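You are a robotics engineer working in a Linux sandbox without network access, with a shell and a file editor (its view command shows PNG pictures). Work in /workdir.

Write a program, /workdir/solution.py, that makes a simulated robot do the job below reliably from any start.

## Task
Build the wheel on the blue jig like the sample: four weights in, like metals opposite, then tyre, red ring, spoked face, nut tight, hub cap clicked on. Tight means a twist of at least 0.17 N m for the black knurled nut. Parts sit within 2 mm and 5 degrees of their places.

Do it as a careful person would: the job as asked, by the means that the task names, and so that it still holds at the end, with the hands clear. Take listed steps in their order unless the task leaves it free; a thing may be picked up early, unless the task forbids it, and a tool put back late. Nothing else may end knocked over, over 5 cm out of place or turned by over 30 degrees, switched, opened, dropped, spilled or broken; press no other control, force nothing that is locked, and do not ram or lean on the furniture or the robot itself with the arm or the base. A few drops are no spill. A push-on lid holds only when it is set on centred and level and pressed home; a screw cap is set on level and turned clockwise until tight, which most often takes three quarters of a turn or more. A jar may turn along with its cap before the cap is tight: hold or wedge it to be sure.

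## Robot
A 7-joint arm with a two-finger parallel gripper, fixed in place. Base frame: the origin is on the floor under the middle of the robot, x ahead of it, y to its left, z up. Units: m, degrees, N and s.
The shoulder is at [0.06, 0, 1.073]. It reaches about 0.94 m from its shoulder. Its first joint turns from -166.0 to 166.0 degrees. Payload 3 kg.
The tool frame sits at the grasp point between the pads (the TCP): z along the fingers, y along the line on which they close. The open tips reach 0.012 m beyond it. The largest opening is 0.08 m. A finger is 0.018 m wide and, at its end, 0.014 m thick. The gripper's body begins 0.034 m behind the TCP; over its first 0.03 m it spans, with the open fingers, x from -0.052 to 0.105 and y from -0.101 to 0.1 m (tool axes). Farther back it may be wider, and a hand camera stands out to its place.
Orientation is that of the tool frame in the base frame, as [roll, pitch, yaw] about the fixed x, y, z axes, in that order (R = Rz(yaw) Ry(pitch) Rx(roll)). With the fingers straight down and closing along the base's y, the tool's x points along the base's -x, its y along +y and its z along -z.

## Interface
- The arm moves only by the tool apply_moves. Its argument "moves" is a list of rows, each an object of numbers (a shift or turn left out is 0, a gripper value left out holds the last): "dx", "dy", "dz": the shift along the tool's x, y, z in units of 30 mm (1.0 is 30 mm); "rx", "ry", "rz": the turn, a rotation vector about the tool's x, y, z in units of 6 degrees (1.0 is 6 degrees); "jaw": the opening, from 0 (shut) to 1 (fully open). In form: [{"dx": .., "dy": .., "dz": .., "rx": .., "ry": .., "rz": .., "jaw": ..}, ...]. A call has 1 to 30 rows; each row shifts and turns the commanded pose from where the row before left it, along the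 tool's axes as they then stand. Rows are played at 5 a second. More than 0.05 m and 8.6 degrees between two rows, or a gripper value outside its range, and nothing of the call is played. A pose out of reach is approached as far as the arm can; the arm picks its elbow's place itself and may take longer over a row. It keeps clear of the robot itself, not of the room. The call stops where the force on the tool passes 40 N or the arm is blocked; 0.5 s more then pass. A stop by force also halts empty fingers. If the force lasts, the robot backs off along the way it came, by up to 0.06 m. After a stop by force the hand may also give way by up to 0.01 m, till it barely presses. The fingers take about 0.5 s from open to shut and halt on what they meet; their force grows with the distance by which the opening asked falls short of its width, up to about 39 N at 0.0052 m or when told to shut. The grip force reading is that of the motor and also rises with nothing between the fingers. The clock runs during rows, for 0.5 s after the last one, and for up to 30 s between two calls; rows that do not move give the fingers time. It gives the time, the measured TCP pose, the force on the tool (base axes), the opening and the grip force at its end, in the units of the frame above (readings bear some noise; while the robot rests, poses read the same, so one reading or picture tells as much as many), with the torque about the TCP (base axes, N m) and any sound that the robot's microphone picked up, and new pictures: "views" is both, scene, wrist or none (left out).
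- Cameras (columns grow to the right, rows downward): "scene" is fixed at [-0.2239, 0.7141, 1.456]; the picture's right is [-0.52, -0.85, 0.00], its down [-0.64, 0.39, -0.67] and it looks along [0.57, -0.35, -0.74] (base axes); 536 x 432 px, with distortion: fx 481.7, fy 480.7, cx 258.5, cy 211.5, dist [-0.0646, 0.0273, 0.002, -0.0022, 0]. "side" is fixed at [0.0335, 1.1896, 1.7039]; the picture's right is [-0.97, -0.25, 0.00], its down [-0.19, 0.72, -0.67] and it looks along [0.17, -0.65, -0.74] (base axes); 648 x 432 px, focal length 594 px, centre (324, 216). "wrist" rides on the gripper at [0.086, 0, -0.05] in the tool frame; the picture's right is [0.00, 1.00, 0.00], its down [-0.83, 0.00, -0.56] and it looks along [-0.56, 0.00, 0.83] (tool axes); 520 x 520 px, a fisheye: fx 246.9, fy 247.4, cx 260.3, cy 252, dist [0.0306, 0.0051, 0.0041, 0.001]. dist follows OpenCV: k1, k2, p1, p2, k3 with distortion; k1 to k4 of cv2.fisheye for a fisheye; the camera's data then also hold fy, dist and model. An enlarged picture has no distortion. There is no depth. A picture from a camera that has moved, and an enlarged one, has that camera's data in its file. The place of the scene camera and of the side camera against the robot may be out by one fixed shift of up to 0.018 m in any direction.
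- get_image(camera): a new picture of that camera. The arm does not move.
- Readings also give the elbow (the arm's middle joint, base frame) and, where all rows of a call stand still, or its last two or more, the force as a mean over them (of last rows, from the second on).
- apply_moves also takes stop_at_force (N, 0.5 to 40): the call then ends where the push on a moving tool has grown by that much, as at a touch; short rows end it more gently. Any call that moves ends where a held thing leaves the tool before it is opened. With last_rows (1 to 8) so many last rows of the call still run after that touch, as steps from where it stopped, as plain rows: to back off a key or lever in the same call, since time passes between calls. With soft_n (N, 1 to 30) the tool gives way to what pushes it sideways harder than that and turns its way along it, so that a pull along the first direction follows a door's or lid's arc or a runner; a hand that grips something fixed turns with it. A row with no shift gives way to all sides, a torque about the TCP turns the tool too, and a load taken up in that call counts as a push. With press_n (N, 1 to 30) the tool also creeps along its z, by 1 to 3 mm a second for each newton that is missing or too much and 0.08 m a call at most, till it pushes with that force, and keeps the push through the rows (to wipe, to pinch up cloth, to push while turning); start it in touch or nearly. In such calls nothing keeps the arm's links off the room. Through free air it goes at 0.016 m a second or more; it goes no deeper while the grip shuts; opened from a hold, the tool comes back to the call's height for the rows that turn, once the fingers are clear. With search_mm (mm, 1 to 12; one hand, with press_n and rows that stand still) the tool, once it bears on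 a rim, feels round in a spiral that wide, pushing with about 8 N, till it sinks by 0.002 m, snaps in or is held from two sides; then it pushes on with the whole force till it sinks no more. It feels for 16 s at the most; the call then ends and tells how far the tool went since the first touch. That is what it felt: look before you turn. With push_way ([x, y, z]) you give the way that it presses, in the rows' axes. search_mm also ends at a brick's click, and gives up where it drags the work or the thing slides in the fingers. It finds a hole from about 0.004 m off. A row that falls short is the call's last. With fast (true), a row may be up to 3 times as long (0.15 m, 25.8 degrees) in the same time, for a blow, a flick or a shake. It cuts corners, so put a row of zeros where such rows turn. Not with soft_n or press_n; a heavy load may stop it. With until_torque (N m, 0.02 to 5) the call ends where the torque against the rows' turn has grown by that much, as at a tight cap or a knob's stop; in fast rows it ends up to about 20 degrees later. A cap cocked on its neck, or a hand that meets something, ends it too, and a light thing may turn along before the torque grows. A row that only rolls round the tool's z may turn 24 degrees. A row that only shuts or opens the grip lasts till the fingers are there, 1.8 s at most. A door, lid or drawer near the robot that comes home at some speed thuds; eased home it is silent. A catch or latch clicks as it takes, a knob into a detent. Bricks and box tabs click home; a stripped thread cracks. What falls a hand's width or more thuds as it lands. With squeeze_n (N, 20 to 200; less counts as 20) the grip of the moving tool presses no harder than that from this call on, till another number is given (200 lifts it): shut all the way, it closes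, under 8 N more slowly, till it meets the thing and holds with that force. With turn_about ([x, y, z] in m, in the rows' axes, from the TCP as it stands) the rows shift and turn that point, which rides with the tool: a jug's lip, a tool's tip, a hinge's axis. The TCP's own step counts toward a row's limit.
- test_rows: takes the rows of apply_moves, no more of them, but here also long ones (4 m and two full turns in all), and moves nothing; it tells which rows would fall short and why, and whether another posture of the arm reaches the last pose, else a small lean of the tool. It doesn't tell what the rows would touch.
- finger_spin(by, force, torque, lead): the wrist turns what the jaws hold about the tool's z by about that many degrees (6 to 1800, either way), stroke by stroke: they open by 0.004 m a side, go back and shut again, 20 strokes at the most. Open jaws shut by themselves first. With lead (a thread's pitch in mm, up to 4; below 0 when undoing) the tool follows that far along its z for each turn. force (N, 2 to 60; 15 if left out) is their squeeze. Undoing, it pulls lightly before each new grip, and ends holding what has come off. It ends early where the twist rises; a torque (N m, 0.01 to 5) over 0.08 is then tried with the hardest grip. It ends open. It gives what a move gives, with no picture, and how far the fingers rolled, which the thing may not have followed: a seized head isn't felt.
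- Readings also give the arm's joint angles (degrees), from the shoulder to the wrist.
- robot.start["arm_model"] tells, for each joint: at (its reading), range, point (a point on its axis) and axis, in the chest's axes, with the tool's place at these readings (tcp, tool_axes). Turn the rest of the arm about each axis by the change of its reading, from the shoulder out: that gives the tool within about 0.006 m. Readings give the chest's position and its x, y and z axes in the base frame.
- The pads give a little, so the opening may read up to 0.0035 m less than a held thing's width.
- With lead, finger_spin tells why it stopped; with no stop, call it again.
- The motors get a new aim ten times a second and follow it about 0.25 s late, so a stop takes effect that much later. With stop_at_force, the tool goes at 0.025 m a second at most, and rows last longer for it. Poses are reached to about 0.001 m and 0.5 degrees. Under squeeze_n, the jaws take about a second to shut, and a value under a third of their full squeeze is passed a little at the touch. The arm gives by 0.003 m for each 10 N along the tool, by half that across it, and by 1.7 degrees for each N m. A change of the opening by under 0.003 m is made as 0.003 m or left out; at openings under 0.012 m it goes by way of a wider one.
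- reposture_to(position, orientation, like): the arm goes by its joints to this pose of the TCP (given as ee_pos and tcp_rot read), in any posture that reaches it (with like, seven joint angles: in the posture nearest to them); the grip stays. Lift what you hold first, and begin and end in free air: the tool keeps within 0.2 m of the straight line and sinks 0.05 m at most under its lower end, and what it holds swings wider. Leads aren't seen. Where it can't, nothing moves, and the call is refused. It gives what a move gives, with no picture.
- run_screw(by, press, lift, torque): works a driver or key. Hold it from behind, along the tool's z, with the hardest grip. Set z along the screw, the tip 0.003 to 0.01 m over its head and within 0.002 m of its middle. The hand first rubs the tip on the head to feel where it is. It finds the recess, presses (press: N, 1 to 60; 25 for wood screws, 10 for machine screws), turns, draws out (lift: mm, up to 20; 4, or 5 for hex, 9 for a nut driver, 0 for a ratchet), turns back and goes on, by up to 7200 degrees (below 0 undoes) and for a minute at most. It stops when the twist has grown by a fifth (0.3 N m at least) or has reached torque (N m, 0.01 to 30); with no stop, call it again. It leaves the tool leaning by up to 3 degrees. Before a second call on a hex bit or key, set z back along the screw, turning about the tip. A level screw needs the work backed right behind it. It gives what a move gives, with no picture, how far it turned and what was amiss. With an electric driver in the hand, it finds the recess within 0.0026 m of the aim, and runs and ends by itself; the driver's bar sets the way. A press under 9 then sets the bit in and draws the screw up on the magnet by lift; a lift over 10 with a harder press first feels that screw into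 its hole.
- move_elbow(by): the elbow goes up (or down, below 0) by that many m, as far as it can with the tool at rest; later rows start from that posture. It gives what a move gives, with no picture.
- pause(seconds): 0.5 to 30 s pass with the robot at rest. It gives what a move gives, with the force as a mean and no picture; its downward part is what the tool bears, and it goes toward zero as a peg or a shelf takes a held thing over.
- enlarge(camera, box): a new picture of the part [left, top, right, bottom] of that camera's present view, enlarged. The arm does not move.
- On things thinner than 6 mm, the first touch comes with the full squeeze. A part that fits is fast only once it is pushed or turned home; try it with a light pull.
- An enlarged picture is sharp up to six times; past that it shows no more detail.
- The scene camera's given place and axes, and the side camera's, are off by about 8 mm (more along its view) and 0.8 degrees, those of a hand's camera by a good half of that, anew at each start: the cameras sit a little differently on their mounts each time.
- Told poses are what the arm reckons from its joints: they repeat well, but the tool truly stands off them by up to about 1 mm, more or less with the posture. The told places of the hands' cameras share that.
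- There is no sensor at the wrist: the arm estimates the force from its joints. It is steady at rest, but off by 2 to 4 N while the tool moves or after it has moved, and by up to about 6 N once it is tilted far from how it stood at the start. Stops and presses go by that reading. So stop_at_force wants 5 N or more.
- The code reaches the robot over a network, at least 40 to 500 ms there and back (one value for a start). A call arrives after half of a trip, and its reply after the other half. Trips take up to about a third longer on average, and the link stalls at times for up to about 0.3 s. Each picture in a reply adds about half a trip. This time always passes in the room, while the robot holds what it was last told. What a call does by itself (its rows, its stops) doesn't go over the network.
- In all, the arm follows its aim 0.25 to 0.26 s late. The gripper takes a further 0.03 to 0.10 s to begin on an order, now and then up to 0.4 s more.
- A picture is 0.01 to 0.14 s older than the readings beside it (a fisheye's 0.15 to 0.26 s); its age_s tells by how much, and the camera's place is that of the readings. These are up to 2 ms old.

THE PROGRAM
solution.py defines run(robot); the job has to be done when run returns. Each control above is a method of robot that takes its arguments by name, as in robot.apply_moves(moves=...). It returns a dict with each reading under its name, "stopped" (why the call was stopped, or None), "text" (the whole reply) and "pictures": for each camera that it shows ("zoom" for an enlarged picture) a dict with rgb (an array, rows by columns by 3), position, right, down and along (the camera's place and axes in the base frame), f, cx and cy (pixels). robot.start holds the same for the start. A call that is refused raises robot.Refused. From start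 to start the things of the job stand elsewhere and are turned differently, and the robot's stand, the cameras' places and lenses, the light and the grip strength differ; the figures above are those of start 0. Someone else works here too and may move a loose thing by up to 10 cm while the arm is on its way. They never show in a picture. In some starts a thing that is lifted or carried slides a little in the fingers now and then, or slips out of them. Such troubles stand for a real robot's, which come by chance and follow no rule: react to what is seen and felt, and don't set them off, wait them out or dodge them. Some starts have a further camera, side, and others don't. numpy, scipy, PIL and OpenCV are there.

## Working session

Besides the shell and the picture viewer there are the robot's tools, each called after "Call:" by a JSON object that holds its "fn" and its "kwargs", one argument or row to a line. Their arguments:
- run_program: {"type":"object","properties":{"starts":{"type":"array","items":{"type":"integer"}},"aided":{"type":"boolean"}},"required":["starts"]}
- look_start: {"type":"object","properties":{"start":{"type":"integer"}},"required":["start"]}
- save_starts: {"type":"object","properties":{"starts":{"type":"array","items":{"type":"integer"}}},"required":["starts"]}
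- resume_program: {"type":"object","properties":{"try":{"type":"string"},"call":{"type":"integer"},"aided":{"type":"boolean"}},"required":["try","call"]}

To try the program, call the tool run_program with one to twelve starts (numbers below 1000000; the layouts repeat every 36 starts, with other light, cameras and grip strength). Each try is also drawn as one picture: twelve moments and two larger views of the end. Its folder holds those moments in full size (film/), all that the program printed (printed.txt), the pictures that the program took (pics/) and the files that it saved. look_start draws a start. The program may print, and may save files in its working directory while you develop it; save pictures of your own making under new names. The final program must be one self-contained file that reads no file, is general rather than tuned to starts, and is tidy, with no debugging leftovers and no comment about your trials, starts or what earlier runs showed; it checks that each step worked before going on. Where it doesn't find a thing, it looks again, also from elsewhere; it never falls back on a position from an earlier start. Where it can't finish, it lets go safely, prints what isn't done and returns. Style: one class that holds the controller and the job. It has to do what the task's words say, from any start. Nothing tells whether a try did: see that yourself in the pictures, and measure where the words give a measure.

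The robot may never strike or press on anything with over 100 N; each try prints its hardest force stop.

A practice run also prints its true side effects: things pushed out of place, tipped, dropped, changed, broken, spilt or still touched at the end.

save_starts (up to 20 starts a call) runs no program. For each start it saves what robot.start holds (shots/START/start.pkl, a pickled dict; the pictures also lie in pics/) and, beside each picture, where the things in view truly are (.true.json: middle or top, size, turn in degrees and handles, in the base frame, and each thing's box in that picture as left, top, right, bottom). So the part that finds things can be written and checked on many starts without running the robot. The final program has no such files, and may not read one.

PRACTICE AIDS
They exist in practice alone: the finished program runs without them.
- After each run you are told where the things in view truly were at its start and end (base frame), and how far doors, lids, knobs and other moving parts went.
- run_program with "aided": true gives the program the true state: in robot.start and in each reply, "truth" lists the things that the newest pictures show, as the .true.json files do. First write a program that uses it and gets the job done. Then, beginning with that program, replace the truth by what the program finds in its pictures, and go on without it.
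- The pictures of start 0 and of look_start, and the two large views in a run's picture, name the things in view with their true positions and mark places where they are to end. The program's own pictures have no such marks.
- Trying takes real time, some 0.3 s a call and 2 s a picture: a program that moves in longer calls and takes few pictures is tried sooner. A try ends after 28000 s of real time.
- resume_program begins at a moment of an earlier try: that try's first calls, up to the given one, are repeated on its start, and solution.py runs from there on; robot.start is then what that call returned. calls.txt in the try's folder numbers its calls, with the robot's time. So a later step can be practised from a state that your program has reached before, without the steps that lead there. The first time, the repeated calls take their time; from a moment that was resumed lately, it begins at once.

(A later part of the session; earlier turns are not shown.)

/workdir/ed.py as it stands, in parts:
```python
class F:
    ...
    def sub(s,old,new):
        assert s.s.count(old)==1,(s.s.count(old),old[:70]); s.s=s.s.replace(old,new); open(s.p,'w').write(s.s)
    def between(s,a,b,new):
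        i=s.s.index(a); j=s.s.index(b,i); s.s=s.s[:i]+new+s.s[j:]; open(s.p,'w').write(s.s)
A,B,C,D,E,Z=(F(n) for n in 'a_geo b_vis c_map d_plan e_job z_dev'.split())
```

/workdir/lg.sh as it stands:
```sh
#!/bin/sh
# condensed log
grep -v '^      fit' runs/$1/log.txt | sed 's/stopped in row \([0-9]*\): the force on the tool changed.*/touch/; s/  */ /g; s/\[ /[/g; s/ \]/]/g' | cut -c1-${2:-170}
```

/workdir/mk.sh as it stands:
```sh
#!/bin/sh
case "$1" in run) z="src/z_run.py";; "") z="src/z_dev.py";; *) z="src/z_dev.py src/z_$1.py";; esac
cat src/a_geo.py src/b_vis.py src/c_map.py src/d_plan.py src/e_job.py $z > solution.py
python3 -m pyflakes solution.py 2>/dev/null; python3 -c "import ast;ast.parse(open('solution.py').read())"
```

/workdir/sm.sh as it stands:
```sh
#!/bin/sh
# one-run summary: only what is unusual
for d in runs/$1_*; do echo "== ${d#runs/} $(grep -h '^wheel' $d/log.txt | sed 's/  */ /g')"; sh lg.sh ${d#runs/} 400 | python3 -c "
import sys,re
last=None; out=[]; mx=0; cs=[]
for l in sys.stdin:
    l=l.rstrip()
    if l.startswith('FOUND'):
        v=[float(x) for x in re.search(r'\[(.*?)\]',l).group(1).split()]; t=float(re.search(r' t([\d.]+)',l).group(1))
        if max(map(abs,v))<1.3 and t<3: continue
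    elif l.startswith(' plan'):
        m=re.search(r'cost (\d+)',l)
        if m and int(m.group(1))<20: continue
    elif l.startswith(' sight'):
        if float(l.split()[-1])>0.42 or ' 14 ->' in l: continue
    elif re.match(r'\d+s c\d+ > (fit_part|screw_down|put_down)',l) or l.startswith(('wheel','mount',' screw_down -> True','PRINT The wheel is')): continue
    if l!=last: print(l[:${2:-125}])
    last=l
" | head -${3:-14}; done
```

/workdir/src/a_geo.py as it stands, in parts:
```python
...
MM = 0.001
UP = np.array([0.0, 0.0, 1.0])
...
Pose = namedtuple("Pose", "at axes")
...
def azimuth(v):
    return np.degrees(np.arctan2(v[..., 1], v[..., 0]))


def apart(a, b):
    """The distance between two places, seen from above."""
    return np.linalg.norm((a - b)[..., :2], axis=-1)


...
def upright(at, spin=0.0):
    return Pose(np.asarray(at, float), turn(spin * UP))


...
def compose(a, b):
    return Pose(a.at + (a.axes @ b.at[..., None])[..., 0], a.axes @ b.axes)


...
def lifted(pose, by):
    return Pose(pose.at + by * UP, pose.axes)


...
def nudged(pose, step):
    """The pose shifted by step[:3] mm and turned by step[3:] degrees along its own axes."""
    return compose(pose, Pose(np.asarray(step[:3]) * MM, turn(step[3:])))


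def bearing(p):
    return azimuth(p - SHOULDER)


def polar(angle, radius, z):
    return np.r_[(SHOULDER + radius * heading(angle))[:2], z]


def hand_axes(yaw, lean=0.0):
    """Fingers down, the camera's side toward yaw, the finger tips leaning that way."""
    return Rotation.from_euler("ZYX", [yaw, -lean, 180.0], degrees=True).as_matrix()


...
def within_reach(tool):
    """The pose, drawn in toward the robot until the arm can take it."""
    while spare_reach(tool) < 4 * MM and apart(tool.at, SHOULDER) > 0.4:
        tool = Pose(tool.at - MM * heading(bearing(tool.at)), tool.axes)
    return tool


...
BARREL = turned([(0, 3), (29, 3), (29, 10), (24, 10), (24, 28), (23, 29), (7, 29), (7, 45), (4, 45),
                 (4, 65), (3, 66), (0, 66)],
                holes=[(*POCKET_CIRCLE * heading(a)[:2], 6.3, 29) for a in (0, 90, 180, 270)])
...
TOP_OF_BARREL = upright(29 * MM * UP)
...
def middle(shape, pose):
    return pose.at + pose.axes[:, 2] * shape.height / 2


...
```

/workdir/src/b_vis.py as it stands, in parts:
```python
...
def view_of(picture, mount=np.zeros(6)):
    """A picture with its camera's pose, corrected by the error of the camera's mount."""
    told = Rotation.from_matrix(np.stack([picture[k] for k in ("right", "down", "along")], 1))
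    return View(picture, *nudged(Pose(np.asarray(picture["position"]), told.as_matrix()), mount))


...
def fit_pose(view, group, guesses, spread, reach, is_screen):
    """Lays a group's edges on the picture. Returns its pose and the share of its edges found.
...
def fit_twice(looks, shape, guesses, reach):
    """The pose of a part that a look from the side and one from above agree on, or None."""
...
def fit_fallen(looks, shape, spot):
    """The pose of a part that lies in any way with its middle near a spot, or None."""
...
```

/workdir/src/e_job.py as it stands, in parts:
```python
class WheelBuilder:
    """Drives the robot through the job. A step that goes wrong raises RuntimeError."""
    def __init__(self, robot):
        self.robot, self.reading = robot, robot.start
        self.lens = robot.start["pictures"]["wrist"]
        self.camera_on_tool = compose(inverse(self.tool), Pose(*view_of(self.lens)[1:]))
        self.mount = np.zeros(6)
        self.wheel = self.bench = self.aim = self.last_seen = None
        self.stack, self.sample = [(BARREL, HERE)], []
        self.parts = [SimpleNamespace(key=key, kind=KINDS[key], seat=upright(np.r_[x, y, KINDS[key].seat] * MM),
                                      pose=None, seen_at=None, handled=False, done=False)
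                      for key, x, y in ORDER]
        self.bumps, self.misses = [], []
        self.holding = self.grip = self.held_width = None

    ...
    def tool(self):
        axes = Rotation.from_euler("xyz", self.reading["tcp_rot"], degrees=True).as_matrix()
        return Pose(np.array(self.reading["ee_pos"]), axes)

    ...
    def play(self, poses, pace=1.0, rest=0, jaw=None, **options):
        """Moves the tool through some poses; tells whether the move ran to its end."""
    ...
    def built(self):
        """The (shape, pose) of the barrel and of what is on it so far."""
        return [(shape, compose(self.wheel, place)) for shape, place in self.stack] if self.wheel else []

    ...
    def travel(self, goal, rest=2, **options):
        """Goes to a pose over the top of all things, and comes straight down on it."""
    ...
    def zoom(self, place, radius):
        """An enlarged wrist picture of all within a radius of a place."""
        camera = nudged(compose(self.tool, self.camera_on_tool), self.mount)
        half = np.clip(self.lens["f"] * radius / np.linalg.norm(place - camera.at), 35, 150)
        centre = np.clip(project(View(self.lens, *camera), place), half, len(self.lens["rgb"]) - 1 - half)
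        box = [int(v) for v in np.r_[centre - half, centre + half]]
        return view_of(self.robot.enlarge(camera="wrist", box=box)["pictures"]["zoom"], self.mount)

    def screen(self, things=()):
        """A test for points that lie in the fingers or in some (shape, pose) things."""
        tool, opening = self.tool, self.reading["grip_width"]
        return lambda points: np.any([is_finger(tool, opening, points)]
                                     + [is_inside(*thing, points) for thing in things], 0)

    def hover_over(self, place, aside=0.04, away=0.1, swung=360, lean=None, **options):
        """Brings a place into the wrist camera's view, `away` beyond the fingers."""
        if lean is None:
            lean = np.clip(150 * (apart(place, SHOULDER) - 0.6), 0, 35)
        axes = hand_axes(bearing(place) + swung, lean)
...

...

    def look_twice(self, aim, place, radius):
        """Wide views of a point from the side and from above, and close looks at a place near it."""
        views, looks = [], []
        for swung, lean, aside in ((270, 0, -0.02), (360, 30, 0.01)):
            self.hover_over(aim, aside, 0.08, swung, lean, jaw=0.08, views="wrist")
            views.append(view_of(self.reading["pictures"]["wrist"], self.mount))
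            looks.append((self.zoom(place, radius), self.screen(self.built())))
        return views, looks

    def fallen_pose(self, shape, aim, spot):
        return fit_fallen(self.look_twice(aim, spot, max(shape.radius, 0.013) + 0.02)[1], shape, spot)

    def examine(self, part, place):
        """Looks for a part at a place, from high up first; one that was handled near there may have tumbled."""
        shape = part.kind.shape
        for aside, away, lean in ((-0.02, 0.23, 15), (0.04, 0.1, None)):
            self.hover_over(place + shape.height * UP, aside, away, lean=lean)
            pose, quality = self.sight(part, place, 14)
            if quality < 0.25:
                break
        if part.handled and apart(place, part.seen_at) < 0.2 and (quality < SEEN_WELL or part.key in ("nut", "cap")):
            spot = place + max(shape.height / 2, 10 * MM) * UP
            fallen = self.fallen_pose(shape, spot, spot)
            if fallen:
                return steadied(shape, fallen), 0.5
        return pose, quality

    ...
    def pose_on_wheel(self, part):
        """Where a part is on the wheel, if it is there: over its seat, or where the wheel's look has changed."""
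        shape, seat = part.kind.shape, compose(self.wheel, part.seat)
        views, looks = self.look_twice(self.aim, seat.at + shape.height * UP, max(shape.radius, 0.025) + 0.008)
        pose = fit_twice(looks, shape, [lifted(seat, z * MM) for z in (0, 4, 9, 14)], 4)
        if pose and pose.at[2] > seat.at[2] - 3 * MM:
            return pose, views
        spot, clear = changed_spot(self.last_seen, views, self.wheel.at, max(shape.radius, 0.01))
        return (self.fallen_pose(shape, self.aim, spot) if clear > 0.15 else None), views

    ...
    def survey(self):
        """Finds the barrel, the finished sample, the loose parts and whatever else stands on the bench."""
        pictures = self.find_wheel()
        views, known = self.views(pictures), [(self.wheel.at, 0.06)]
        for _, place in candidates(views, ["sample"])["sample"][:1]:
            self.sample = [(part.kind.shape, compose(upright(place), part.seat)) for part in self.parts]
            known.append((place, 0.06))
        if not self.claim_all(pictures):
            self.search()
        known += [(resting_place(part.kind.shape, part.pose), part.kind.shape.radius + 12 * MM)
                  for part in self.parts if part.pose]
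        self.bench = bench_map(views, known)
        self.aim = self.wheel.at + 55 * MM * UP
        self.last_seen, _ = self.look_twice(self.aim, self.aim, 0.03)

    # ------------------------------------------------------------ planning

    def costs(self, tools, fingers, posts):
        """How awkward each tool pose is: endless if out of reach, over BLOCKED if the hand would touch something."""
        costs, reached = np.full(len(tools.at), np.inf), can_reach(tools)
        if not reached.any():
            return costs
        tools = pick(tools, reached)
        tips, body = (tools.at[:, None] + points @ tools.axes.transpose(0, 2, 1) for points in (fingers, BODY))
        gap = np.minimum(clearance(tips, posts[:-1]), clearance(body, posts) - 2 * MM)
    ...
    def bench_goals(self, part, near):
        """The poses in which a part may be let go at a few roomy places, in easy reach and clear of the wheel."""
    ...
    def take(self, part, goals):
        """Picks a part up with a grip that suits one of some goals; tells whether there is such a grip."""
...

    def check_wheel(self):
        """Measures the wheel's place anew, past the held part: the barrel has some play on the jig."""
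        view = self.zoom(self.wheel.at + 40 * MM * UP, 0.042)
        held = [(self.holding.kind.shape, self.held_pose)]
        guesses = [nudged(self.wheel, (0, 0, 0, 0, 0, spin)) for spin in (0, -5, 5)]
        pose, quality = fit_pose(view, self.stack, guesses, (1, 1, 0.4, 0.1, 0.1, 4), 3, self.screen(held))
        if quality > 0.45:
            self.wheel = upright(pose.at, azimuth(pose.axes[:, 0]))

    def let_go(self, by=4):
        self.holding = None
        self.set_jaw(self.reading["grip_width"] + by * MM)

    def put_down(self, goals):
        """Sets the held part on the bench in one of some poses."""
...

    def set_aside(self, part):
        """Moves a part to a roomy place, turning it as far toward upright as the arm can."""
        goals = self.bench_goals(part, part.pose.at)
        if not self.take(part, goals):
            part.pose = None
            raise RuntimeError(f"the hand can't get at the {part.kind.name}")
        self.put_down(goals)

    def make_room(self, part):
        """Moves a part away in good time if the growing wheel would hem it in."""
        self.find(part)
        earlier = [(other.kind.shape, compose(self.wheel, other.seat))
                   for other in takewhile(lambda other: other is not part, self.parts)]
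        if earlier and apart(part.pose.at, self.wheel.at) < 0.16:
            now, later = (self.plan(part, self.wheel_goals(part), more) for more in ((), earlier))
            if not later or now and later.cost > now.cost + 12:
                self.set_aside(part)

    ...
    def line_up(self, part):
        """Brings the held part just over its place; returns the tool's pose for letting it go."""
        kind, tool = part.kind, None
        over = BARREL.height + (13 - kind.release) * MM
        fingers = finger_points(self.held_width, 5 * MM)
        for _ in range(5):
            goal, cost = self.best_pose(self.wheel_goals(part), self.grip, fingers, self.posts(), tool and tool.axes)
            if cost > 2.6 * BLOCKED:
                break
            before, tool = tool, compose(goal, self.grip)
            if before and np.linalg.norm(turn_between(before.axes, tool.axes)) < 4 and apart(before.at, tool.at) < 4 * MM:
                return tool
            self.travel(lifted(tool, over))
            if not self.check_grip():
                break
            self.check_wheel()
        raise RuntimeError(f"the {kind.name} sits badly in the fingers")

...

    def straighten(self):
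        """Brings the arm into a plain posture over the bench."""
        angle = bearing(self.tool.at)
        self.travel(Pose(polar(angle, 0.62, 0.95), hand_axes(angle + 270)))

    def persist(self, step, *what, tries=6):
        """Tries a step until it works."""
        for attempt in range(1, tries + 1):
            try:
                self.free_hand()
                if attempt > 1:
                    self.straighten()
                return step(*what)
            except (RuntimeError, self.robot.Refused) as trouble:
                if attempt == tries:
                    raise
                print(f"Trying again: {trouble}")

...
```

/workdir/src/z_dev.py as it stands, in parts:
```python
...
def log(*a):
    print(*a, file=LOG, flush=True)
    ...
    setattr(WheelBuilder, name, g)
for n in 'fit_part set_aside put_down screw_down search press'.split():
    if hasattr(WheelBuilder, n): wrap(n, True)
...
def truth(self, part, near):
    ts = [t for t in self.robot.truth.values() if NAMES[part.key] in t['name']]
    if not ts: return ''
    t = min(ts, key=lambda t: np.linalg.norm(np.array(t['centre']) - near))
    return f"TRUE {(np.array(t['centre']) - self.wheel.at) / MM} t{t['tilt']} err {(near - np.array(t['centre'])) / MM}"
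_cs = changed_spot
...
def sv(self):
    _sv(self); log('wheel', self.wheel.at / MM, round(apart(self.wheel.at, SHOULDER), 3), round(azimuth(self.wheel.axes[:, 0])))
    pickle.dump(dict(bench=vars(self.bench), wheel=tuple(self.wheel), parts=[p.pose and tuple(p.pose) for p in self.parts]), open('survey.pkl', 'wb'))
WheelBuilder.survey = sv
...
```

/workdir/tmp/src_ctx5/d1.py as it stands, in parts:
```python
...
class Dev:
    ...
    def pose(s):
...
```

View /workdir/runs/038_start136/film.png

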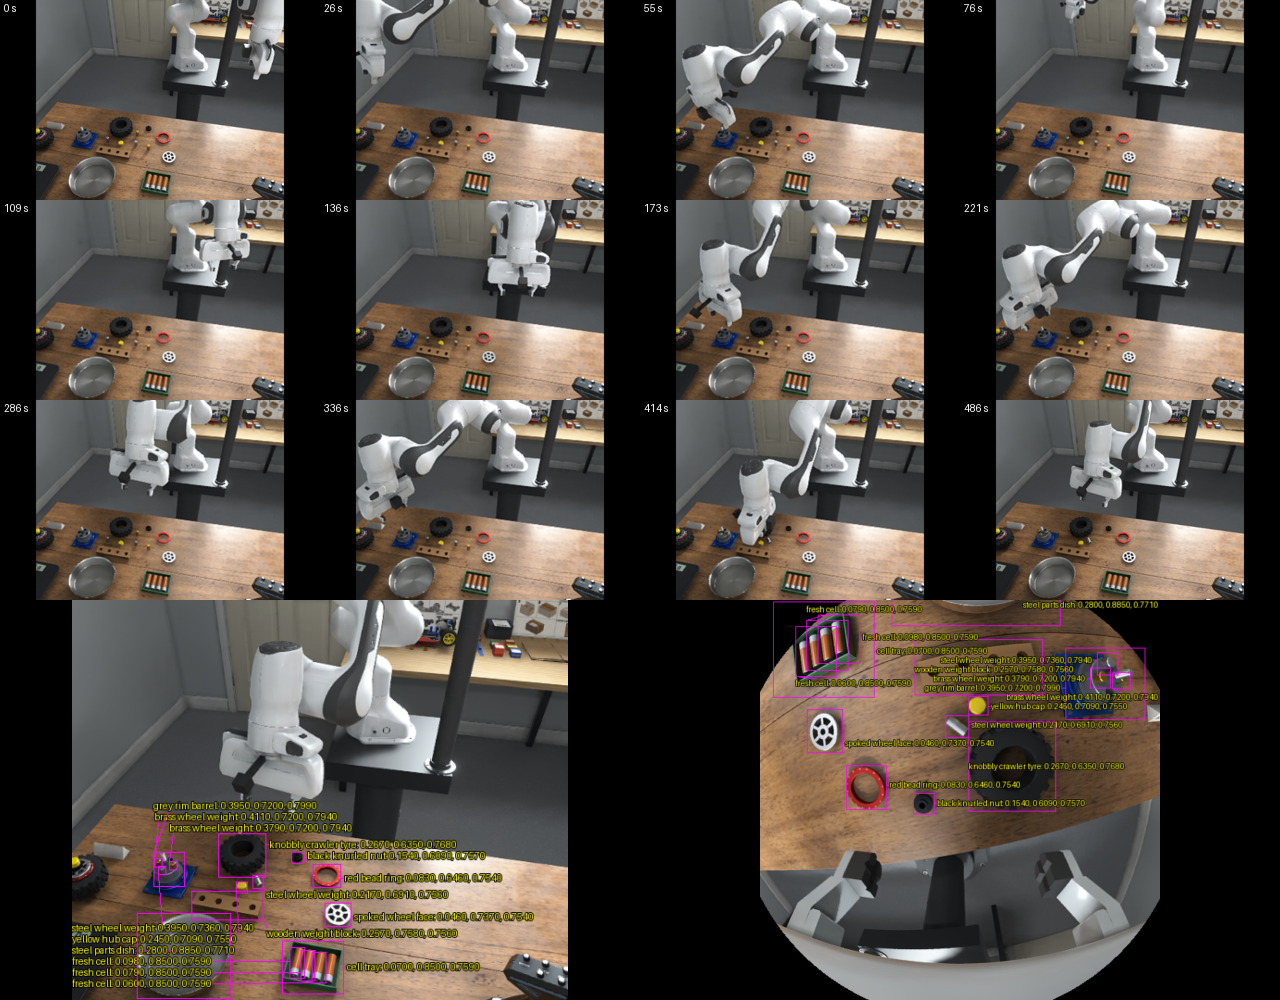

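```bash
cd /workdir && cat > e7.py <<'EOF'
from ed import *
E.between('''    def set_aside(self, part):''','''    def make_room''','''    def move_away(self, part):
        """Moves a part to a roomy place, turning it as far toward upright as the arm can; tells whether it could."""
        goals = self.bench_goals(part, part.pose.at)
        taken = self.take(part, goals)
        if taken:
            self.put_down(goals)
        return taken

    def set_aside(self, part):
        """Moves a part away, and before that the loose parts that hem it in."""
        def gap(other):
            return apart(middle(other.kind.shape, other.pose), part.seen_at) - other.kind.shape.radius

        others = [other for other in self.parts if other.pose and not other.done and other is not part]
        neighbours = takewhile(lambda other: gap(other) < 0.07, sorted(others, key=gap))
        while not self.move_away(part):
            if not any(map(self.move_away, neighbours)):
                part.pose = None
                raise RuntimeError(f"the hand can't get at the {part.kind.name}")

''')
E.sub('''            return apart(middle(other.kind.shape, other.pose), part.seen_at) - other.kind.shape.radius

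''','''            return apart(middle(other.kind.shape, other.pose), place) - other.kind.shape.radius

        place = middle(part.kind.shape, part.pose)
''')
E.between('''    def straighten(self):''','''    def persist''','''    def straighten(self):
        """Brings the arm high over the bench, into a plain posture with its elbow up."""
        angle = bearing(self.tool.at)
        self.play([within_reach(lifted(self.tool, max(1.03 - self.tool.at[2], 0)))])
        self.reading = self.robot.reposture_to(position=polar(angle, 0.52, 1.05).tolist(),
                                               orientation=[180.0, 0.0, float(angle - 60)],
                                               like=[float(angle), 0.0, 0.0, 125.0, 0.0, 55.0, -120.0])

''')
E.sub('''                if attempt > 1:
                    self.straighten()''','''                if attempt > 1 or not self.wheel:
                    self.straighten()''')
E.sub('''        self.mount = np.zeros(6)
''','''        self.mount, self.bias = np.zeros(6), np.zeros(3)
''')
E.sub('''        self.last_seen, _ = self.look_twice(self.aim, self.aim, 0.03)
''','''        self.last_seen, looks = self.look_twice(self.aim, self.wheel.at + 35 * MM * UP, 0.045)
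        # The arm stands a little off its told poses: the bare barrel shows how far that shifts these two looks.
        seen = fit_twice(looks, BARREL, [self.wheel], 4)
        if seen:
            self.bias = compose(seen, TOP_OF_BARREL).at - compose(self.wheel, TOP_OF_BARREL).at
''')
E.sub('''        if pose and pose.at[2] > seat.at[2] - 3 * MM:
            return pose, views''','''        if pose and pose.at[2] > seat.at[2] - 3 * MM:
            return Pose(pose.at - self.bias, pose.axes), views''')
Z.sub('''round(azimuth(self.wheel.axes[:, 0])))
''','''round(azimuth(self.wheel.axes[:, 0])), 'bias', self.bias / MM)
''')
EOF
python3 e7.py; cat ed.py; grep -n "def set_aside" -B10 -A18 src/e_job.py | head -5; sh mk.sh
```

```text
class F:
    def __init__(s,p): s.p='src/'+p+'.py'; s.s=open(s.p).read()
    def sub(s,old,new):
        assert s.s.count(old)==1,(s.s.count(old),old[:70]); s.s=s.s.replace(old,new); open(s.p,'w').write(s.s)
    def between(s,a,b,new):
        i=s.s.index(a); j=s.s.index(b,i); s.s=s.s[:i]+new+s.s[j:]; open(s.p,'w').write(s.s)
A,B,C,D,E,Z=(F(n) for n in 'a_geo b_vis c_map d_plan e_job z_dev'.split())
509-        self.rise(40 * MM)
510-
511-    def move_away(self, part):
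512-        """Moves a part to a roomy place, turning it as far toward upright as the arm can; tells whether it could."""
513-        goals = self.bench_goals(part, part.pose.at)
```

```bash
cd /workdir && cat > e8.py <<'EOF'
from ed import *
E.sub('''    def look_twice(self, aim, place, radius):
        """Wide views of a point from the side and from above, and close looks at a place near it."""''','''    def look_twice(self, aim, place, radius, things):
        """Wide views of a point from the side and from above, and close looks past some things at a place near it."""''')
E.sub('''looks.append((self.zoom(place, radius), self.screen(self.built())))''','''looks.append((self.zoom(place, radius), self.screen(things)))''')
E.sub('''        return fit_fallen(self.look_twice(aim, spot, max(shape.radius, 0.013) + 0.02)[1], shape, spot)''','''        _, looks = self.look_twice(aim, spot, max(shape.radius, 0.013) + 0.02, self.built())
        return fit_fallen(looks, shape, spot)''')
E.sub('''        views, looks = self.look_twice(self.aim, seat.at + shape.height * UP, max(shape.radius, 0.025) + 0.008)''','''        top, radius = seat.at + shape.height * UP, max(shape.radius, 0.025) + 0.008
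        views, looks = self.look_twice(self.aim, top, radius, self.built())''')
E.sub('''self.wheel.at + 35 * MM * UP, 0.045)''','''self.wheel.at + 35 * MM * UP, 0.045, [])''')
Z.sub("'fit_part set_aside put_down","'fit_part move_away put_down")
EOF
python3 e8.py; sh mk.sh; sh lg.sh 038_start129 150 | grep -n -A45 -m1 "set_aside" | grep -v "sight.* 14 " | head -60
```

```text
22:112s c76 > set_aside cap
23- plan cap -> cost 3 w 20 held 4.4 lean 17>17 roll 0 sw 335>300 tilt 0>0
24- sight cap 8 -> [480.4 717.3 750.] t0 0.8904
25-119s c81 > put_down 
26-129s c88 > fit_part brass
27- plan brass -> cost 2 w 12 held 9.4 lean 10>10 roll 0 sw 301>296 tilt 0>0
28- sight brass 8 -> [206.8 569.1 750.] t0 0.8442
29-FOUND brass [0.3 -0.7 0.1] t0.3 f30 TRUE [16.8 -0.5 28.] t0 err [-0.6 -0.1 0.1]
30-151s c108 > fit_part brass
31- plan brass -> cost 1 w 12 held 10.1 lean 0>0 roll 0 sw 302>294 tilt 0>0
32- sight brass 8 -> [113. 632. 750.] t0 0.853
33-FOUND brass [0. -0.4 0.3] t0.1 f35 TRUE [-15.4 -0.4 28.1] t0 err [-0.6 -0. 0.2]
34-175s c128 > fit_part steel
35- plan steel -> cost 3 w 12 held 9.6 lean 10>10 roll 0 sw 300>375 tilt 0>0
36- sight steel 8 -> [182.2 600.1 750.] t0 0.7226
37-FOUND steel [-0.5 0.3 0.1] t0.4 f41 TRUE [0.4 15.9 28.] t0 err [-1. 0.3 0.1]
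38-201s c148 > fit_part steel
39- plan steel -> cost 1 w 12 held 10.1 lean 0>0 roll 0 sw 299>206 tilt 0>0
40- sight steel 8 -> [139.8 732.8 750.] t0 0.7498
41- c154 {} at [359.2 709.8 868.7] F [-0.6, 0.1, -1.8] T [-0.15, -0.05, 0.11] w 0.0 17.0 stopped in row 13: the held thing left the tool; the commanded p
42-PRINT Trying again: the steel weight slipped out of the fingers
43-216s c157 > fit_part steel
44- changed [-42. -16. 34.] 0.21
45-226s c165 > search 
48-FOUND steel [-91.4 -9.2 -25.] t90.0 f50 TRUE [-80.6 -17.1 -10.] t90 err [-1. 0.5 0.]
49-237s c171 > set_aside steel
50- plan steel -> cost 46 w 12 held 10.1 lean -31>51 roll -0 sw 151>298 tilt 90>8
51-248s c174 > put_down 
52- c177 {} at [242.9 675.4 817.2] F [0.9, 0.8, -0.3] T [-0.1, 0.21, -0.06] w 0.0 16.7 stopped in row 10: the held thing left the tool; the commanded pos
53-PRINT Trying again: the steel weight slipped out of the fingers
54-257s c180 > fit_part steel
55-257s c180 > search 
58-FOUND steel [-142.9 -41.1 -25.] t90.0 f54 TRUE [-144.6 -45.1 -10.] t90 err [-0.1 0.9 0.]
59-267s c187 > set_aside steel
60- plan steel -> cost 60 w 26 held 26.0 lean 2>20 roll 0 sw 294>299 tilt 90>90
61-275s c190 > put_down 
62- c196 {} at [206.9 594.4 766.4] F [1.0, 0.8, 0.0] T [-0.12, 0.05, 0.09] w 0.0253 23.0 touch
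63-285s c198 > search 
66-FOUND steel [-186.5 -122.7 -25.] t90.0 f60 TRUE [-188.6 -127.1 -10.] t90 err [-1.4 1. 0.]
67-293s c204 > set_aside steel
```

```bash
cd /workdir && sh lg.sh 038_start129 130 | sed -n 67,100p | grep -v "sight.* 14 "
```

```text
293s c204 > set_aside steel
 plan steel -> cost 60 w 26 held 26.0 lean 2>20 roll -0 sw 299>299 tilt 90>90
302s c207 > put_down 
 c211 {} at [205.7 582.4 767.2] F [1.0, 1.1, 0.7] T [-0.06, 0.08, 0.24] w 0.0253 22.6 touch
310s c213 > search 
FOUND steel [-191.6 -136. -25.] t90.0 f65 TRUE [-194.6 -140.1 -10.] t90 err [-0.3 0.7 0.]
317s c219 > set_aside steel
 plan steel -> cost 60 w 26 held 26.0 lean 2>20 roll 0 sw 299>299 tilt 90>90
325s c222 > put_down 
 c226 {} at [204.6 581.7 765.3] F [1.1, 1.2, 0.9] T [-0.2, 0.01, 0.18] w 0.0253 23.1 touch
333s c228 > search 
FOUND steel [-185.9 -134.8 -25.] t90.0 f70 TRUE [-188.6 -139.1 -10.] t90 err [-0.7 0.9 0.]
340s c234 > set_aside steel
 plan steel -> cost 60 w 26 held 26.0 lean 2>20 roll -0 sw 299>299 tilt 90>90
348s c237 > put_down 
 c241 {} at [204.5 581.1 765.2] F [0.8, 0.3, 1.1] T [-0.17, -0.02, 0.18] w 0.0253 23.0 touch
356s c243 > search 
FOUND steel [-177.1 -132.8 -25.] t90.0 f75 TRUE [-179.6 -137.1 -10.] t90 err [-1. 0.8 0.]
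365s c250 > set_aside steel
 plan steel -> cost 60 w 26 held 26.0 lean 2>20 roll -0 sw 300>299 tilt 90>90
PRINT Trying again: the fingers didn't close on the steel weight
376s c256 > fit_part steel
376s c256 > search 
FOUND steel [-274.1 -118.9 -25.] t90.0 f79 TRUE [-270.6 -123.1 -10.] t90 err [-0.6 0.9 0.]
383s c262 > set_aside steel
 plan steel -> cost 40 w 12 held 10.1 lean -31>51 roll 0 sw 353>300 tilt 90>8
```

Call:
{"fn": "run_program", "kwargs": {
  "starts": [130,136,143],
  "aided": true
}}

```text
start 130: the program ran to its end; ended at 17 s after 27 calls; force stops 0; side effects: none; picture: runs/040_start130/film.png
truly, at the start (base frame, m): brass wheel weight middle [0.225, 0.712, 0.763], turned 81.0 degrees; brass wheel weight middle [0.138, 0.668, 0.763], turned -169.0 degrees; steel wheel weight middle [0.15, 0.59, 0.763], turned 118.0 degrees; steel wheel weight middle [0.078, 0.629, 0.763], turned 110.0 degrees; knobbly crawler tyre middle [0.243, 0.6, 0.768], turned 11.0 degrees; red bead ring middle [0.098, 0.744, 0.754], turned 112.0 degrees; spoked wheel face middle [0.008, 0.695, 0.754], turned -94.0 degrees; black knurled nut middle [0.453, 0.584, 0.757], turned 42.0 degrees; yellow hub cap middle [0.375, 0.595, 0.755], turned 13.0 degrees
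truly, at the end (base frame, m): brass wheel weight middle [0.225, 0.712, 0.763], turned 81.0 degrees; brass wheel weight middle [0.138, 0.668, 0.763], turned -169.0 degrees; steel wheel weight middle [0.15, 0.59, 0.763], turned 118.0 degrees; steel wheel weight middle [0.078, 0.629, 0.763], turned 110.0 degrees; knobbly crawler tyre middle [0.243, 0.6, 0.768], turned 11.0 degrees; red bead ring middle [0.098, 0.744, 0.754], turned 112.0 degrees; spoked wheel face middle [0.008, 0.695, 0.754], turned -94.0 degrees; black knurled nut middle [0.453, 0.584, 0.757], turned 42.0 degrees; yellow hub cap middle [0.375, 0.595, 0.755], turned 13.0 degrees
Trying again: it found no way there; nothing moved
Trying again: it found no way there; nothing moved
Giving up: it found no way there; nothing moved
Trying again: it found no way there; nothing moved
Trying again: it found no way there; nothing moved
Trying again: it found no way there; nothing moved
Trying again: it found no way there; nothing moved
Trying again: it found no way there; nothing moved
The hand may not be clear: it found no way there; nothing moved
Not done: brass weight, brass weight, steel weight, steel weight, tyre, red ring, spoked face, nut, hub cap

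start 136: the program ran to its end; ended at 584 s after 334 calls; force stops 0; side effects: none; picture: runs/040_start136/film.png
truly, at the start (base frame, m): brass wheel weight middle [0.13, 0.713, 0.763], turned -47.0 degrees; brass wheel weight middle [0.192, 0.651, 0.763], turned 74.0 degrees; steel wheel weight middle [0.183, 0.703, 0.763], turned 163.0 degrees; steel wheel weight middle [0.3, 0.708, 0.763], turned 17.0 degrees; knobbly crawler tyre middle [0.267, 0.635, 0.768], turned 0.0 degrees; red bead ring middle [0.083, 0.646, 0.754], turned -74.0 degrees; spoked wheel face middle [0.046, 0.737, 0.754], turned -101.0 degrees; black knurled nut middle [0.154, 0.609, 0.757], turned 106.0 degrees; yellow hub cap middle [0.245, 0.709, 0.755], turned -117.0 degrees; brake knob middle [-0.224, 0.866, 0.909], turned to -0.0 degrees (shut -120.0, open 120.0); steering rate knob middle [-0.243, 0.878, 0.919], turned to -0.0 degrees (shut -120.0, open 120.0); steering trim knob middle [-0.262, 0.889, 0.929], turned to -0.0 degrees (shut -120.0, open 120.0); throttle rate knob middle [-0.233, 0.894, 0.919], turned to -0.0 degrees (shut -120.0, open 120.0); throttle trim knob middle [-0.253, 0.906, 0.929], turned to -0.0 degrees (shut -120.0, open 120.0); transmitter middle [-0.27, 0.905, 0.846], turned -31.0 degrees; throttle trigger middle [-0.294, 0.919, 0.871], turned to 0.0 degrees (shut 0.0, open 22.0)
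truly, at the end (base frame, m): brass wheel weight middle [0.379, 0.721, 0.794], turned -70.0 degrees; brass wheel weight middle [0.411, 0.719, 0.794], turned 50.0 degrees; steel wheel weight middle [0.394, 0.704, 0.794], turned 57.0 degrees; steel wheel weight middle [0.395, 0.736, 0.794], turned 84.0 degrees; knobbly crawler tyre middle [0.394, 0.72, 0.794], turned -10.0 degrees; red bead ring middle [0.394, 0.72, 0.812], turned -154.0 degrees; spoked wheel face middle [0.394, 0.72, 0.816], turned -142.0 degrees; black knurled nut middle [0.395, 0.72, 0.827], turned 3.0 degrees; yellow hub cap middle [0.395, 0.72, 0.836], turned -177.0 degrees; grey rim barrel middle [0.395, 0.72, 0.799], turned -1.0 degrees; wooden weight block middle [0.257, 0.758, 0.756], turned 0.0 degrees; sample sign middle [0.56, 0.675, 0.763], turned 0.0 degrees; finished sample wheel middle [0.56, 0.77, 0.788], turned 0.0 degrees; steel parts dish middle [0.28, 0.885, 0.771], turned 0.0 degrees; parts scale tare button middle [0.555, 0.884, 0.769], slid to -0.0 (shut 0.0, open 0.002); parts scale middle [0.5, 0.97, 0.759], turned 0.0 degrees
truly, parts that move: brake knob turns from -120 (shut) to 120 (open) degrees: -0 at the start, -0 to -0 on the way, -0 at the end; steering rate knob turns from -120 (shut) to 120 (open) degrees: -0 at the start, -0 to -0 on the way, -0 at the end; steering trim knob turns from -120 (shut) to 120 (open) degrees: -0 at the start, -0 to -0 on the way, -0 at the end; throttle rate knob turns from -120 (shut) to 120 (open) degrees: -0 at the start, -0 to -0 on the way, -0 at the end; throttle trim knob turns from -120 (shut) to 120 (open) degrees: -0 at the start, -0 to -0 on the way, -0 at the end; throttle trigger turns from 0 (shut) to 22 (open) degrees: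 0 at the start, 0 to 0 on the way, 0 at the end; parts scale tare button slides from 0 (shut) to 2 (open) mm: -0 at the start, -0 to -0 on the way, -0 at the end
Trying again: the red ring slipped out of the fingers
Trying again: the spoked face slipped out of the fingers
Trying again: the spoked face slipped out of the fingers
The wheel is built.

start 143: the program ran to its end; ended at 583 s after 317 calls; force stops 1, the hardest at 40 N; side effects: none; picture: runs/040_start143/film.png
truly, at the start (base frame, m): brass wheel weight middle [0.604, 0.37, 0.763], turned -11.0 degrees; brass wheel weight middle [0.576, 0.274, 0.763], turned -47.0 degrees; steel wheel weight middle [0.62, 0.249, 0.763], turned 116.0 degrees; steel wheel weight middle [0.516, 0.317, 0.763], turned 82.0 degrees; knobbly crawler tyre middle [0.57, 0.164, 0.768], turned -32.0 degrees; red bead ring middle [0.4, 0.307, 0.754], turned 86.0 degrees; spoked wheel face middle [0.507, 0.41, 0.754], turned -134.0 degrees; black knurled nut middle [0.612, 0.079, 0.757], turned 67.0 degrees; yellow hub cap middle [0.505, 0.232, 0.755], turned 32.0 degrees; brake knob middle [0.383, 0.7, 0.909], turned to -0.0 degrees (shut -120.0, open 120.0); steering rate knob middle [0.378, 0.721, 0.919], turned to -0.0 degrees (shut -120.0, open 120.0); throttle rate knob middle [0.397, 0.726, 0.919], turned to -0.0 degrees (shut -120.0, open 120.0); steering trim knob middle [0.373, 0.744, 0.929], turned to -0.0 degrees (shut -120.0, open 120.0); throttle trim knob middle [0.391, 0.748, 0.929], turned to -0.0 degrees (shut -120.0, open 120.0); fresh cell middle [0.56, 0.501, 0.759], turned -45.0 degrees; fresh cell middle [0.573, 0.488, 0.759], turned -45.0 degrees
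truly, at the end (base frame, m): brass wheel weight middle [0.707, 0.171, 0.794], turned -20.0 degrees; brass wheel weight middle [0.729, 0.148, 0.794], turned -54.0 degrees; steel wheel weight middle [0.729, 0.17, 0.794], turned 20.0 degrees; steel wheel weight middle [0.707, 0.148, 0.794], turned -26.0 degrees; knobbly crawler tyre middle [0.719, 0.16, 0.794], turned -21.0 degrees; red bead ring middle [0.718, 0.159, 0.812], turned 79.0 degrees; spoked wheel face middle [0.718, 0.159, 0.816], turned -123.0 degrees; black knurled nut middle [0.718, 0.159, 0.827], turned -66.0 degrees; yellow hub cap middle [0.718, 0.159, 0.836], turned 18.0 degrees; grey rim barrel middle [0.718, 0.159, 0.799], turned -44.0 degrees; wooden weight block middle [0.647, 0.284, 0.756], turned -45.0 degrees; sample sign middle [0.803, 0.011, 0.763], turned -45.0 degrees; finished sample wheel middle [0.87, 0.078, 0.788], turned -45.0 degrees; steel parts dish middle [0.753, 0.357, 0.771], turned -45.0 degrees; parts scale tare button middle [0.947, 0.162, 0.769], slid to -0.0 (shut 0.0, open 0.002); parts scale middle [0.969, 0.262, 0.759], turned -45.0 degrees
truly, parts that move: brake knob turns from -120 (shut) to 120 (open) degrees: -0 at the start, -0 to -0 on the way, -0 at the end; steering rate knob turns from -120 (shut) to 120 (open) degrees: -0 at the start, -0 to -0 on the way, -0 at the end; throttle rate knob turns from -120 (shut) to 120 (open) degrees: -0 at the start, -0 to -0 on the way, -0 at the end; steering trim knob turns from -120 (shut) to 120 (open) degrees: -0 at the start, -0 to -0 on the way, -0 at the end; throttle trim knob turns from -120 (shut) to 120 (open) degrees: -0 at the start, -0 to -0 on the way, -0 at the end; top amber parts case right latch turns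 from 0 (shut) to 90 (open) degrees: -0 at the start, -0 to -0 on the way, -0 at the end; middle amber parts case right latch turns from 0 (shut) to 90 (open) degrees: -0 at the start, -0 to -0 on the way, -0 at the end; parts scale tare button slides from 0 (shut) to 2 (open) mm: -0 at the start, -0 to -0 on the way, -0 at the end
Trying again: the hand was stopped while it turned the nut
The wheel is built.
```

```bash
cd /workdir && sh sm.sh 040 170 12 | grep -v "no way"; sh lg.sh 040_start143 230 | grep -A22 "screw_down $\|> screw_down" | head -30
```

```text
== 040_start130 
PRINT Not done: brass weight, brass weight, steel weight, steel weight, tyre, red ring, spoked face, nut, hub cap
== 040_start136 wheel [395.1 719.9 765.9] 0.794 0 bias [0.4 0. 0.6]
 c184 {} at [394.5 721. 861.8] F [-0.3, -1.0, 0.1] T [0.09, -0.06, -0.08] w 0.0 18.1 stopped in row 11: the held thing left the tool; the commanded pose is now the measur
PRINT Trying again: the red ring slipped out of the fingers
 c203 {} at [198. 646.6 810.1] F [0.3, -0.4, 0.0] T [-0.04, 0.08, -0.09] w 0.0 18.5 stopped in row 6: the held thing left the tool; the commanded pose is now the measured
PRINT Trying again: the spoked face slipped out of the fingers
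342s c207 > search
FOUND face [-259.8 -57. -61.8] t0.0 f62 TRUE [-259.5 -56.9 -12.1] t0 err [-0.3 -0.1 0.5]
 c219 {} at [334.5 654.7 851.5] F [-0.9, 0.0, 0.3] T [-0.13, -0.14, -0.05] w 0.0 18.3 stopped in row 7: the held thing left the tool; the commanded pose is now the measur
PRINT Trying again: the spoked face slipped out of the fingers
 changed [-24. -38. 58.] 0.06
375s c227 > search
FOUND face [-107.6 -89.3 -61.8] t0.0 f66 TRUE [-107.5 -88.9 -12.1] t0 err [-0.1 -0.4 0.5]
stroke 36 lean 0 swings 375 95
== 040_start143 wheel [719.7 158.8 766.2] 0.679 -46 bias [ 1. -0.8 2.7]
FOUND brass [-1.1 -0.2 -1.4] t0.3 f36 TRUE [-13.4 11.1 28.9] t0 err [1. 0.1 -2.2]
 c130 {} at [733.1 173.8 822.9] F [-1.6, -0.7, 0.5] T [-0.18, 0.03, 0.01] w 0.0106 40.0 touch
 is_in False [0.2 -0.2 7.4] 0.2
 c132 {'press_n': 8} at [732.9 173.5 809.7] F [-0.8, 0.8, -0.7] T [-0.35, -0.04, 0.04] w 0.0106 40.2 stopped in row 10: it sank and bears again, or is held from two sides
 is_in True [0.2 -0.5 -5.9] 0.5
FOUND steel [0.2 0.8 -1.5] t0.5 f41 TRUE [10. 12.4 28.7] t0 err [1.4 -0.2 -2.2]
 c152 {} at [703.5 145.3 823.5] F [-0.5, 1.7, 3.0] T [-0.34, -0.01, 0.1] w 0.0106 40.0 touch
 GRIP moved True [2.4 1.4 -1.] 8.4 f47
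 is_in False [-2. -2.3 6.9] 8.5
 c154 {'press_n': 8} at [702.9 143.2 809.4] F [0.0, 1.9, 0.6] T [-0.45, -0.13, 0.18] w 0.0106 40.4 stopped in row 10: it sank and bears again, or is held from two sides; 
 GRIP moved True [-2.5 0.2 1.6] 8.2 f49
 is_in True [-0.2 -2.4 -5.9] 2.8
412s c238 > screw_down nut
stroke 36 lean 0 swings 370 90
 c265 {} at [719.2 157.4 835.9] F [-4.0, -0.7, 8.8] T [-0.21, -0.18, -0.01] w 0.0239 40.3 
 c268 {} at [720.5 160.6 833.9] F [1.0, 1.2, 0.7] T [-0.23, 0.04, 0.05] w 0.0238 39.7 stopped in row 1: the force on the tool passed its limit at 40 N (the readings are from after the stop); the c 
twists 1 7 -1 -1 0 8 -2 17 10 n 9
PRINT Trying again: the hand was stopped while it turned the nut
505s c272 > fit_part nut
FOUND nut [-1. 0.1 -1.9] t1.1 f78 TRUE [-1.4 0.1 61.5] t0 err [0.5 -0. -2.1]
511s c276 > screw_down nut
stroke 36 lean 0 swings 370 90
 screw_down -> True
twists 1 7 -1 -1 0 8 -2 17 10 2 10 24 24 21 -10 n 15
FOUND nut [-0.9 0.5 -2.3] t0.4 f80 TRUE [-1.4 0.1 61.5] t0 err [0.6 0.4 -2.4]
549s c296 > fit_part cap
 plan cap -> cost 2 w 20 held 4.5 lean 0>0 roll 0 sw 299>301 tilt 0>0
 sight cap 8 -> [507.4 229.8 750.] t0 0.8692
 c309 {'stop_at_force': 25} at [719.4 158. 847.2] F [-11.0, -2.2, 21.9] T [-0.15, 0.0, 0.07] w 0.0188 40.2 ['heard: snap'] snap
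FOUND cap [-1. -0. -1.9] t0.2 f86 TRUE [-1.7 -0.2 71.1] t0 err [0.7 0.2 -3.]
PRINT The wheel is built.
mount [5.7 0.1 4.7 0.1 -0.2 -0.1] wheel [719.7 159.2 764.9] cpu 49.51974548
```

View /workdir/runs/039_start130/film.png

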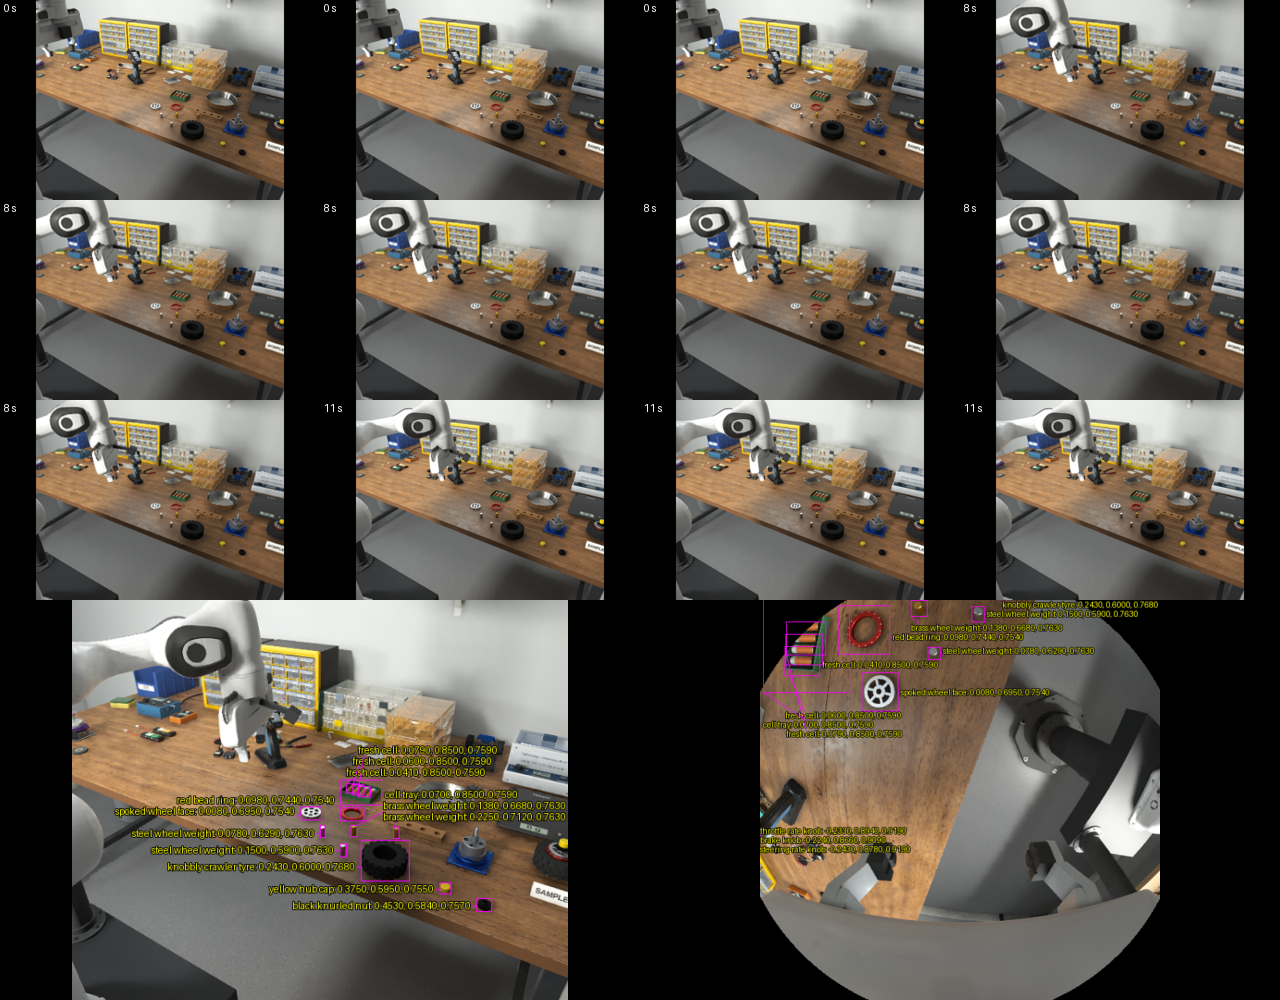

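```bash
cd /workdir && cat > e9.py <<'EOF'
from ed import *
E.sub('''        self.mount, self.bias = np.zeros(6), np.zeros(3)
''','''        self.mount = np.zeros(6)
''')
E.between('''        self.last_seen, looks = self.look_twice(self.aim, self.wheel.at''','''
    # ------------------------------------------------------------ planning''','''        self.last_seen, _ = self.look_twice(self.aim, self.aim, 0.03)
''')
E.between('''    def look_twice(''','''    def examine(''','''    def wheel_in(self, view, thing):
        """The wheel's pose as a picture shows it past a (shape, pose) thing; the barrel has some play on the jig."""
        guesses = [nudged(self.wheel, (0, 0, 0, 0, 0, spin)) for spin in (0, -5, 5)]
        pose, quality = fit_pose(view, self.stack, guesses, (1, 1, 0.4, 0.1, 0.1, 4), 3, self.screen([thing]))
        return upright(pose.at, azimuth(pose.axes[:, 0])) if quality > 0.45 else self.wheel

    def look_twice(self, aim, place, radius, on_wheel=None):
        """Wide views of a point from the side and from above, and close looks at a place near it.

        The arm stands a little off its told poses, so looks at a thing `on_wheel` are trued up on the wheel.
        """
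        views, looks = [], []
        for swung, lean, aside in ((270, 0, -0.02), (360, 30, 0.01)):
            self.hover_over(aim, aside, 0.08, swung, lean, jaw=0.08, views="wrist")
            views.append(view_of(self.reading["pictures"]["wrist"], self.mount))
            close = self.zoom(place, radius)
            if on_wheel:
                close = close._replace(at=close.at + self.wheel.at - self.wheel_in(close, on_wheel).at)
            looks.append((close, self.screen(self.built())))
        return views, looks

    def fallen_pose(self, shape, aim, spot):
        return fit_fallen(self.look_twice(aim, spot, max(shape.radius, 0.013) + 0.02)[1], shape, spot)

''')
E.sub('''        views, looks = self.look_twice(self.aim, top, radius, self.built())''','''        views, looks = self.look_twice(self.aim, top, radius, (shape, seat))''')
E.sub('''            return Pose(pose.at - self.bias, pose.axes), views''','''            return pose, views''')
E.between('''    def check_wheel(self):''','''    def let_go''','')
E.sub('''            self.check_wheel()
''','''            self.wheel = self.wheel_in(self.zoom(self.wheel.at + 40 * MM * UP, 0.042), (kind.shape, self.held_pose))
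''')
Z.sub(''', 'bias', self.bias / MM)''',')')
Z.sub('''err {(near - np.array(t['centre'])) / MM}"''','''err {(near - np.array(t['centre'])) / MM}"''')
EOF
python3 e9.py
cat > src/z_pole.py <<'EOF'
def only(self):
    r = self.robot
    def q(): return np.array(self.reading['joint angles']), np.array(self.reading['elbow']) / MM
    log('start', bearing(self.tool.at), *q())
    for angle in (115, 105, 95, 85, 75, 65):
        try:
            self.reading = r.reposture_to(position=polar(angle, 0.52, 1.05).tolist(), orientation=[180.0, 0.0, float(angle - 60)], like=[float(angle), 0.0, 0.0, 125.0, 0.0, 55.0, -120.0])
            log('ok', angle, *q(), self.reading['clock']); break
        except r.Refused as e: log('refused', angle, e)
    for rad in (0.47, 0.63, 0.79):
        for a in (70, 85, 100, 115, 130, 145):
            try: self.travel(Pose(polar(a, rad, 1.03), hand_axes(a, 15)))
            except RuntimeError as e:
                log('fail', rad, a, round(bearing(self.tool.at)), *q(), [l for l in self.reading['text'].split('\n') if 'reach' in l]); break
            log('at', rad, a, *q())
        try:
            self.reading = r.reposture_to(position=polar(60, 0.52, 1.05).tolist(), orientation=[180.0, 0.0, 0.0], like=[60.0, 0.0, 0.0, 125.0, 0.0, 55.0, -120.0])
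            log('back', *q())
        except r.Refused as e: log('refused', e)
WheelBuilder.build = only
EOF
sh mk.sh pole
```

```text
(no output)
```

Call:
{"fn": "run_program", "kwargs": {
  "starts": [130]
}}

```text
start 130: the program ran to its end; ended at 11 s after 15 calls; force stops 0; side effects: none; picture: runs/041_start130/film.png
truly, at the start (base frame, m): brass wheel weight middle [0.225, 0.712, 0.763], turned 81.0 degrees; brass wheel weight middle [0.138, 0.668, 0.763], turned -169.0 degrees; steel wheel weight middle [0.15, 0.59, 0.763], turned 118.0 degrees; steel wheel weight middle [0.078, 0.629, 0.763], turned 110.0 degrees; knobbly crawler tyre middle [0.243, 0.6, 0.768], turned 11.0 degrees; red bead ring middle [0.098, 0.744, 0.754], turned 112.0 degrees; spoked wheel face middle [0.008, 0.695, 0.754], turned -94.0 degrees; black knurled nut middle [0.453, 0.584, 0.757], turned 42.0 degrees; yellow hub cap middle [0.375, 0.595, 0.755], turned 13.0 degrees
truly, at the end (base frame, m): brass wheel weight middle [0.225, 0.712, 0.763], turned 81.0 degrees; brass wheel weight middle [0.138, 0.668, 0.763], turned -169.0 degrees; steel wheel weight middle [0.15, 0.59, 0.763], turned 118.0 degrees; steel wheel weight middle [0.078, 0.629, 0.763], turned 110.0 degrees; knobbly crawler tyre middle [0.243, 0.6, 0.768], turned 11.0 degrees; red bead ring middle [0.098, 0.744, 0.754], turned 112.0 degrees; spoked wheel face middle [0.008, 0.695, 0.754], turned -94.0 degrees; black knurled nut middle [0.453, 0.584, 0.757], turned 42.0 degrees; yellow hub cap middle [0.375, 0.595, 0.755], turned 13.0 degrees
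```

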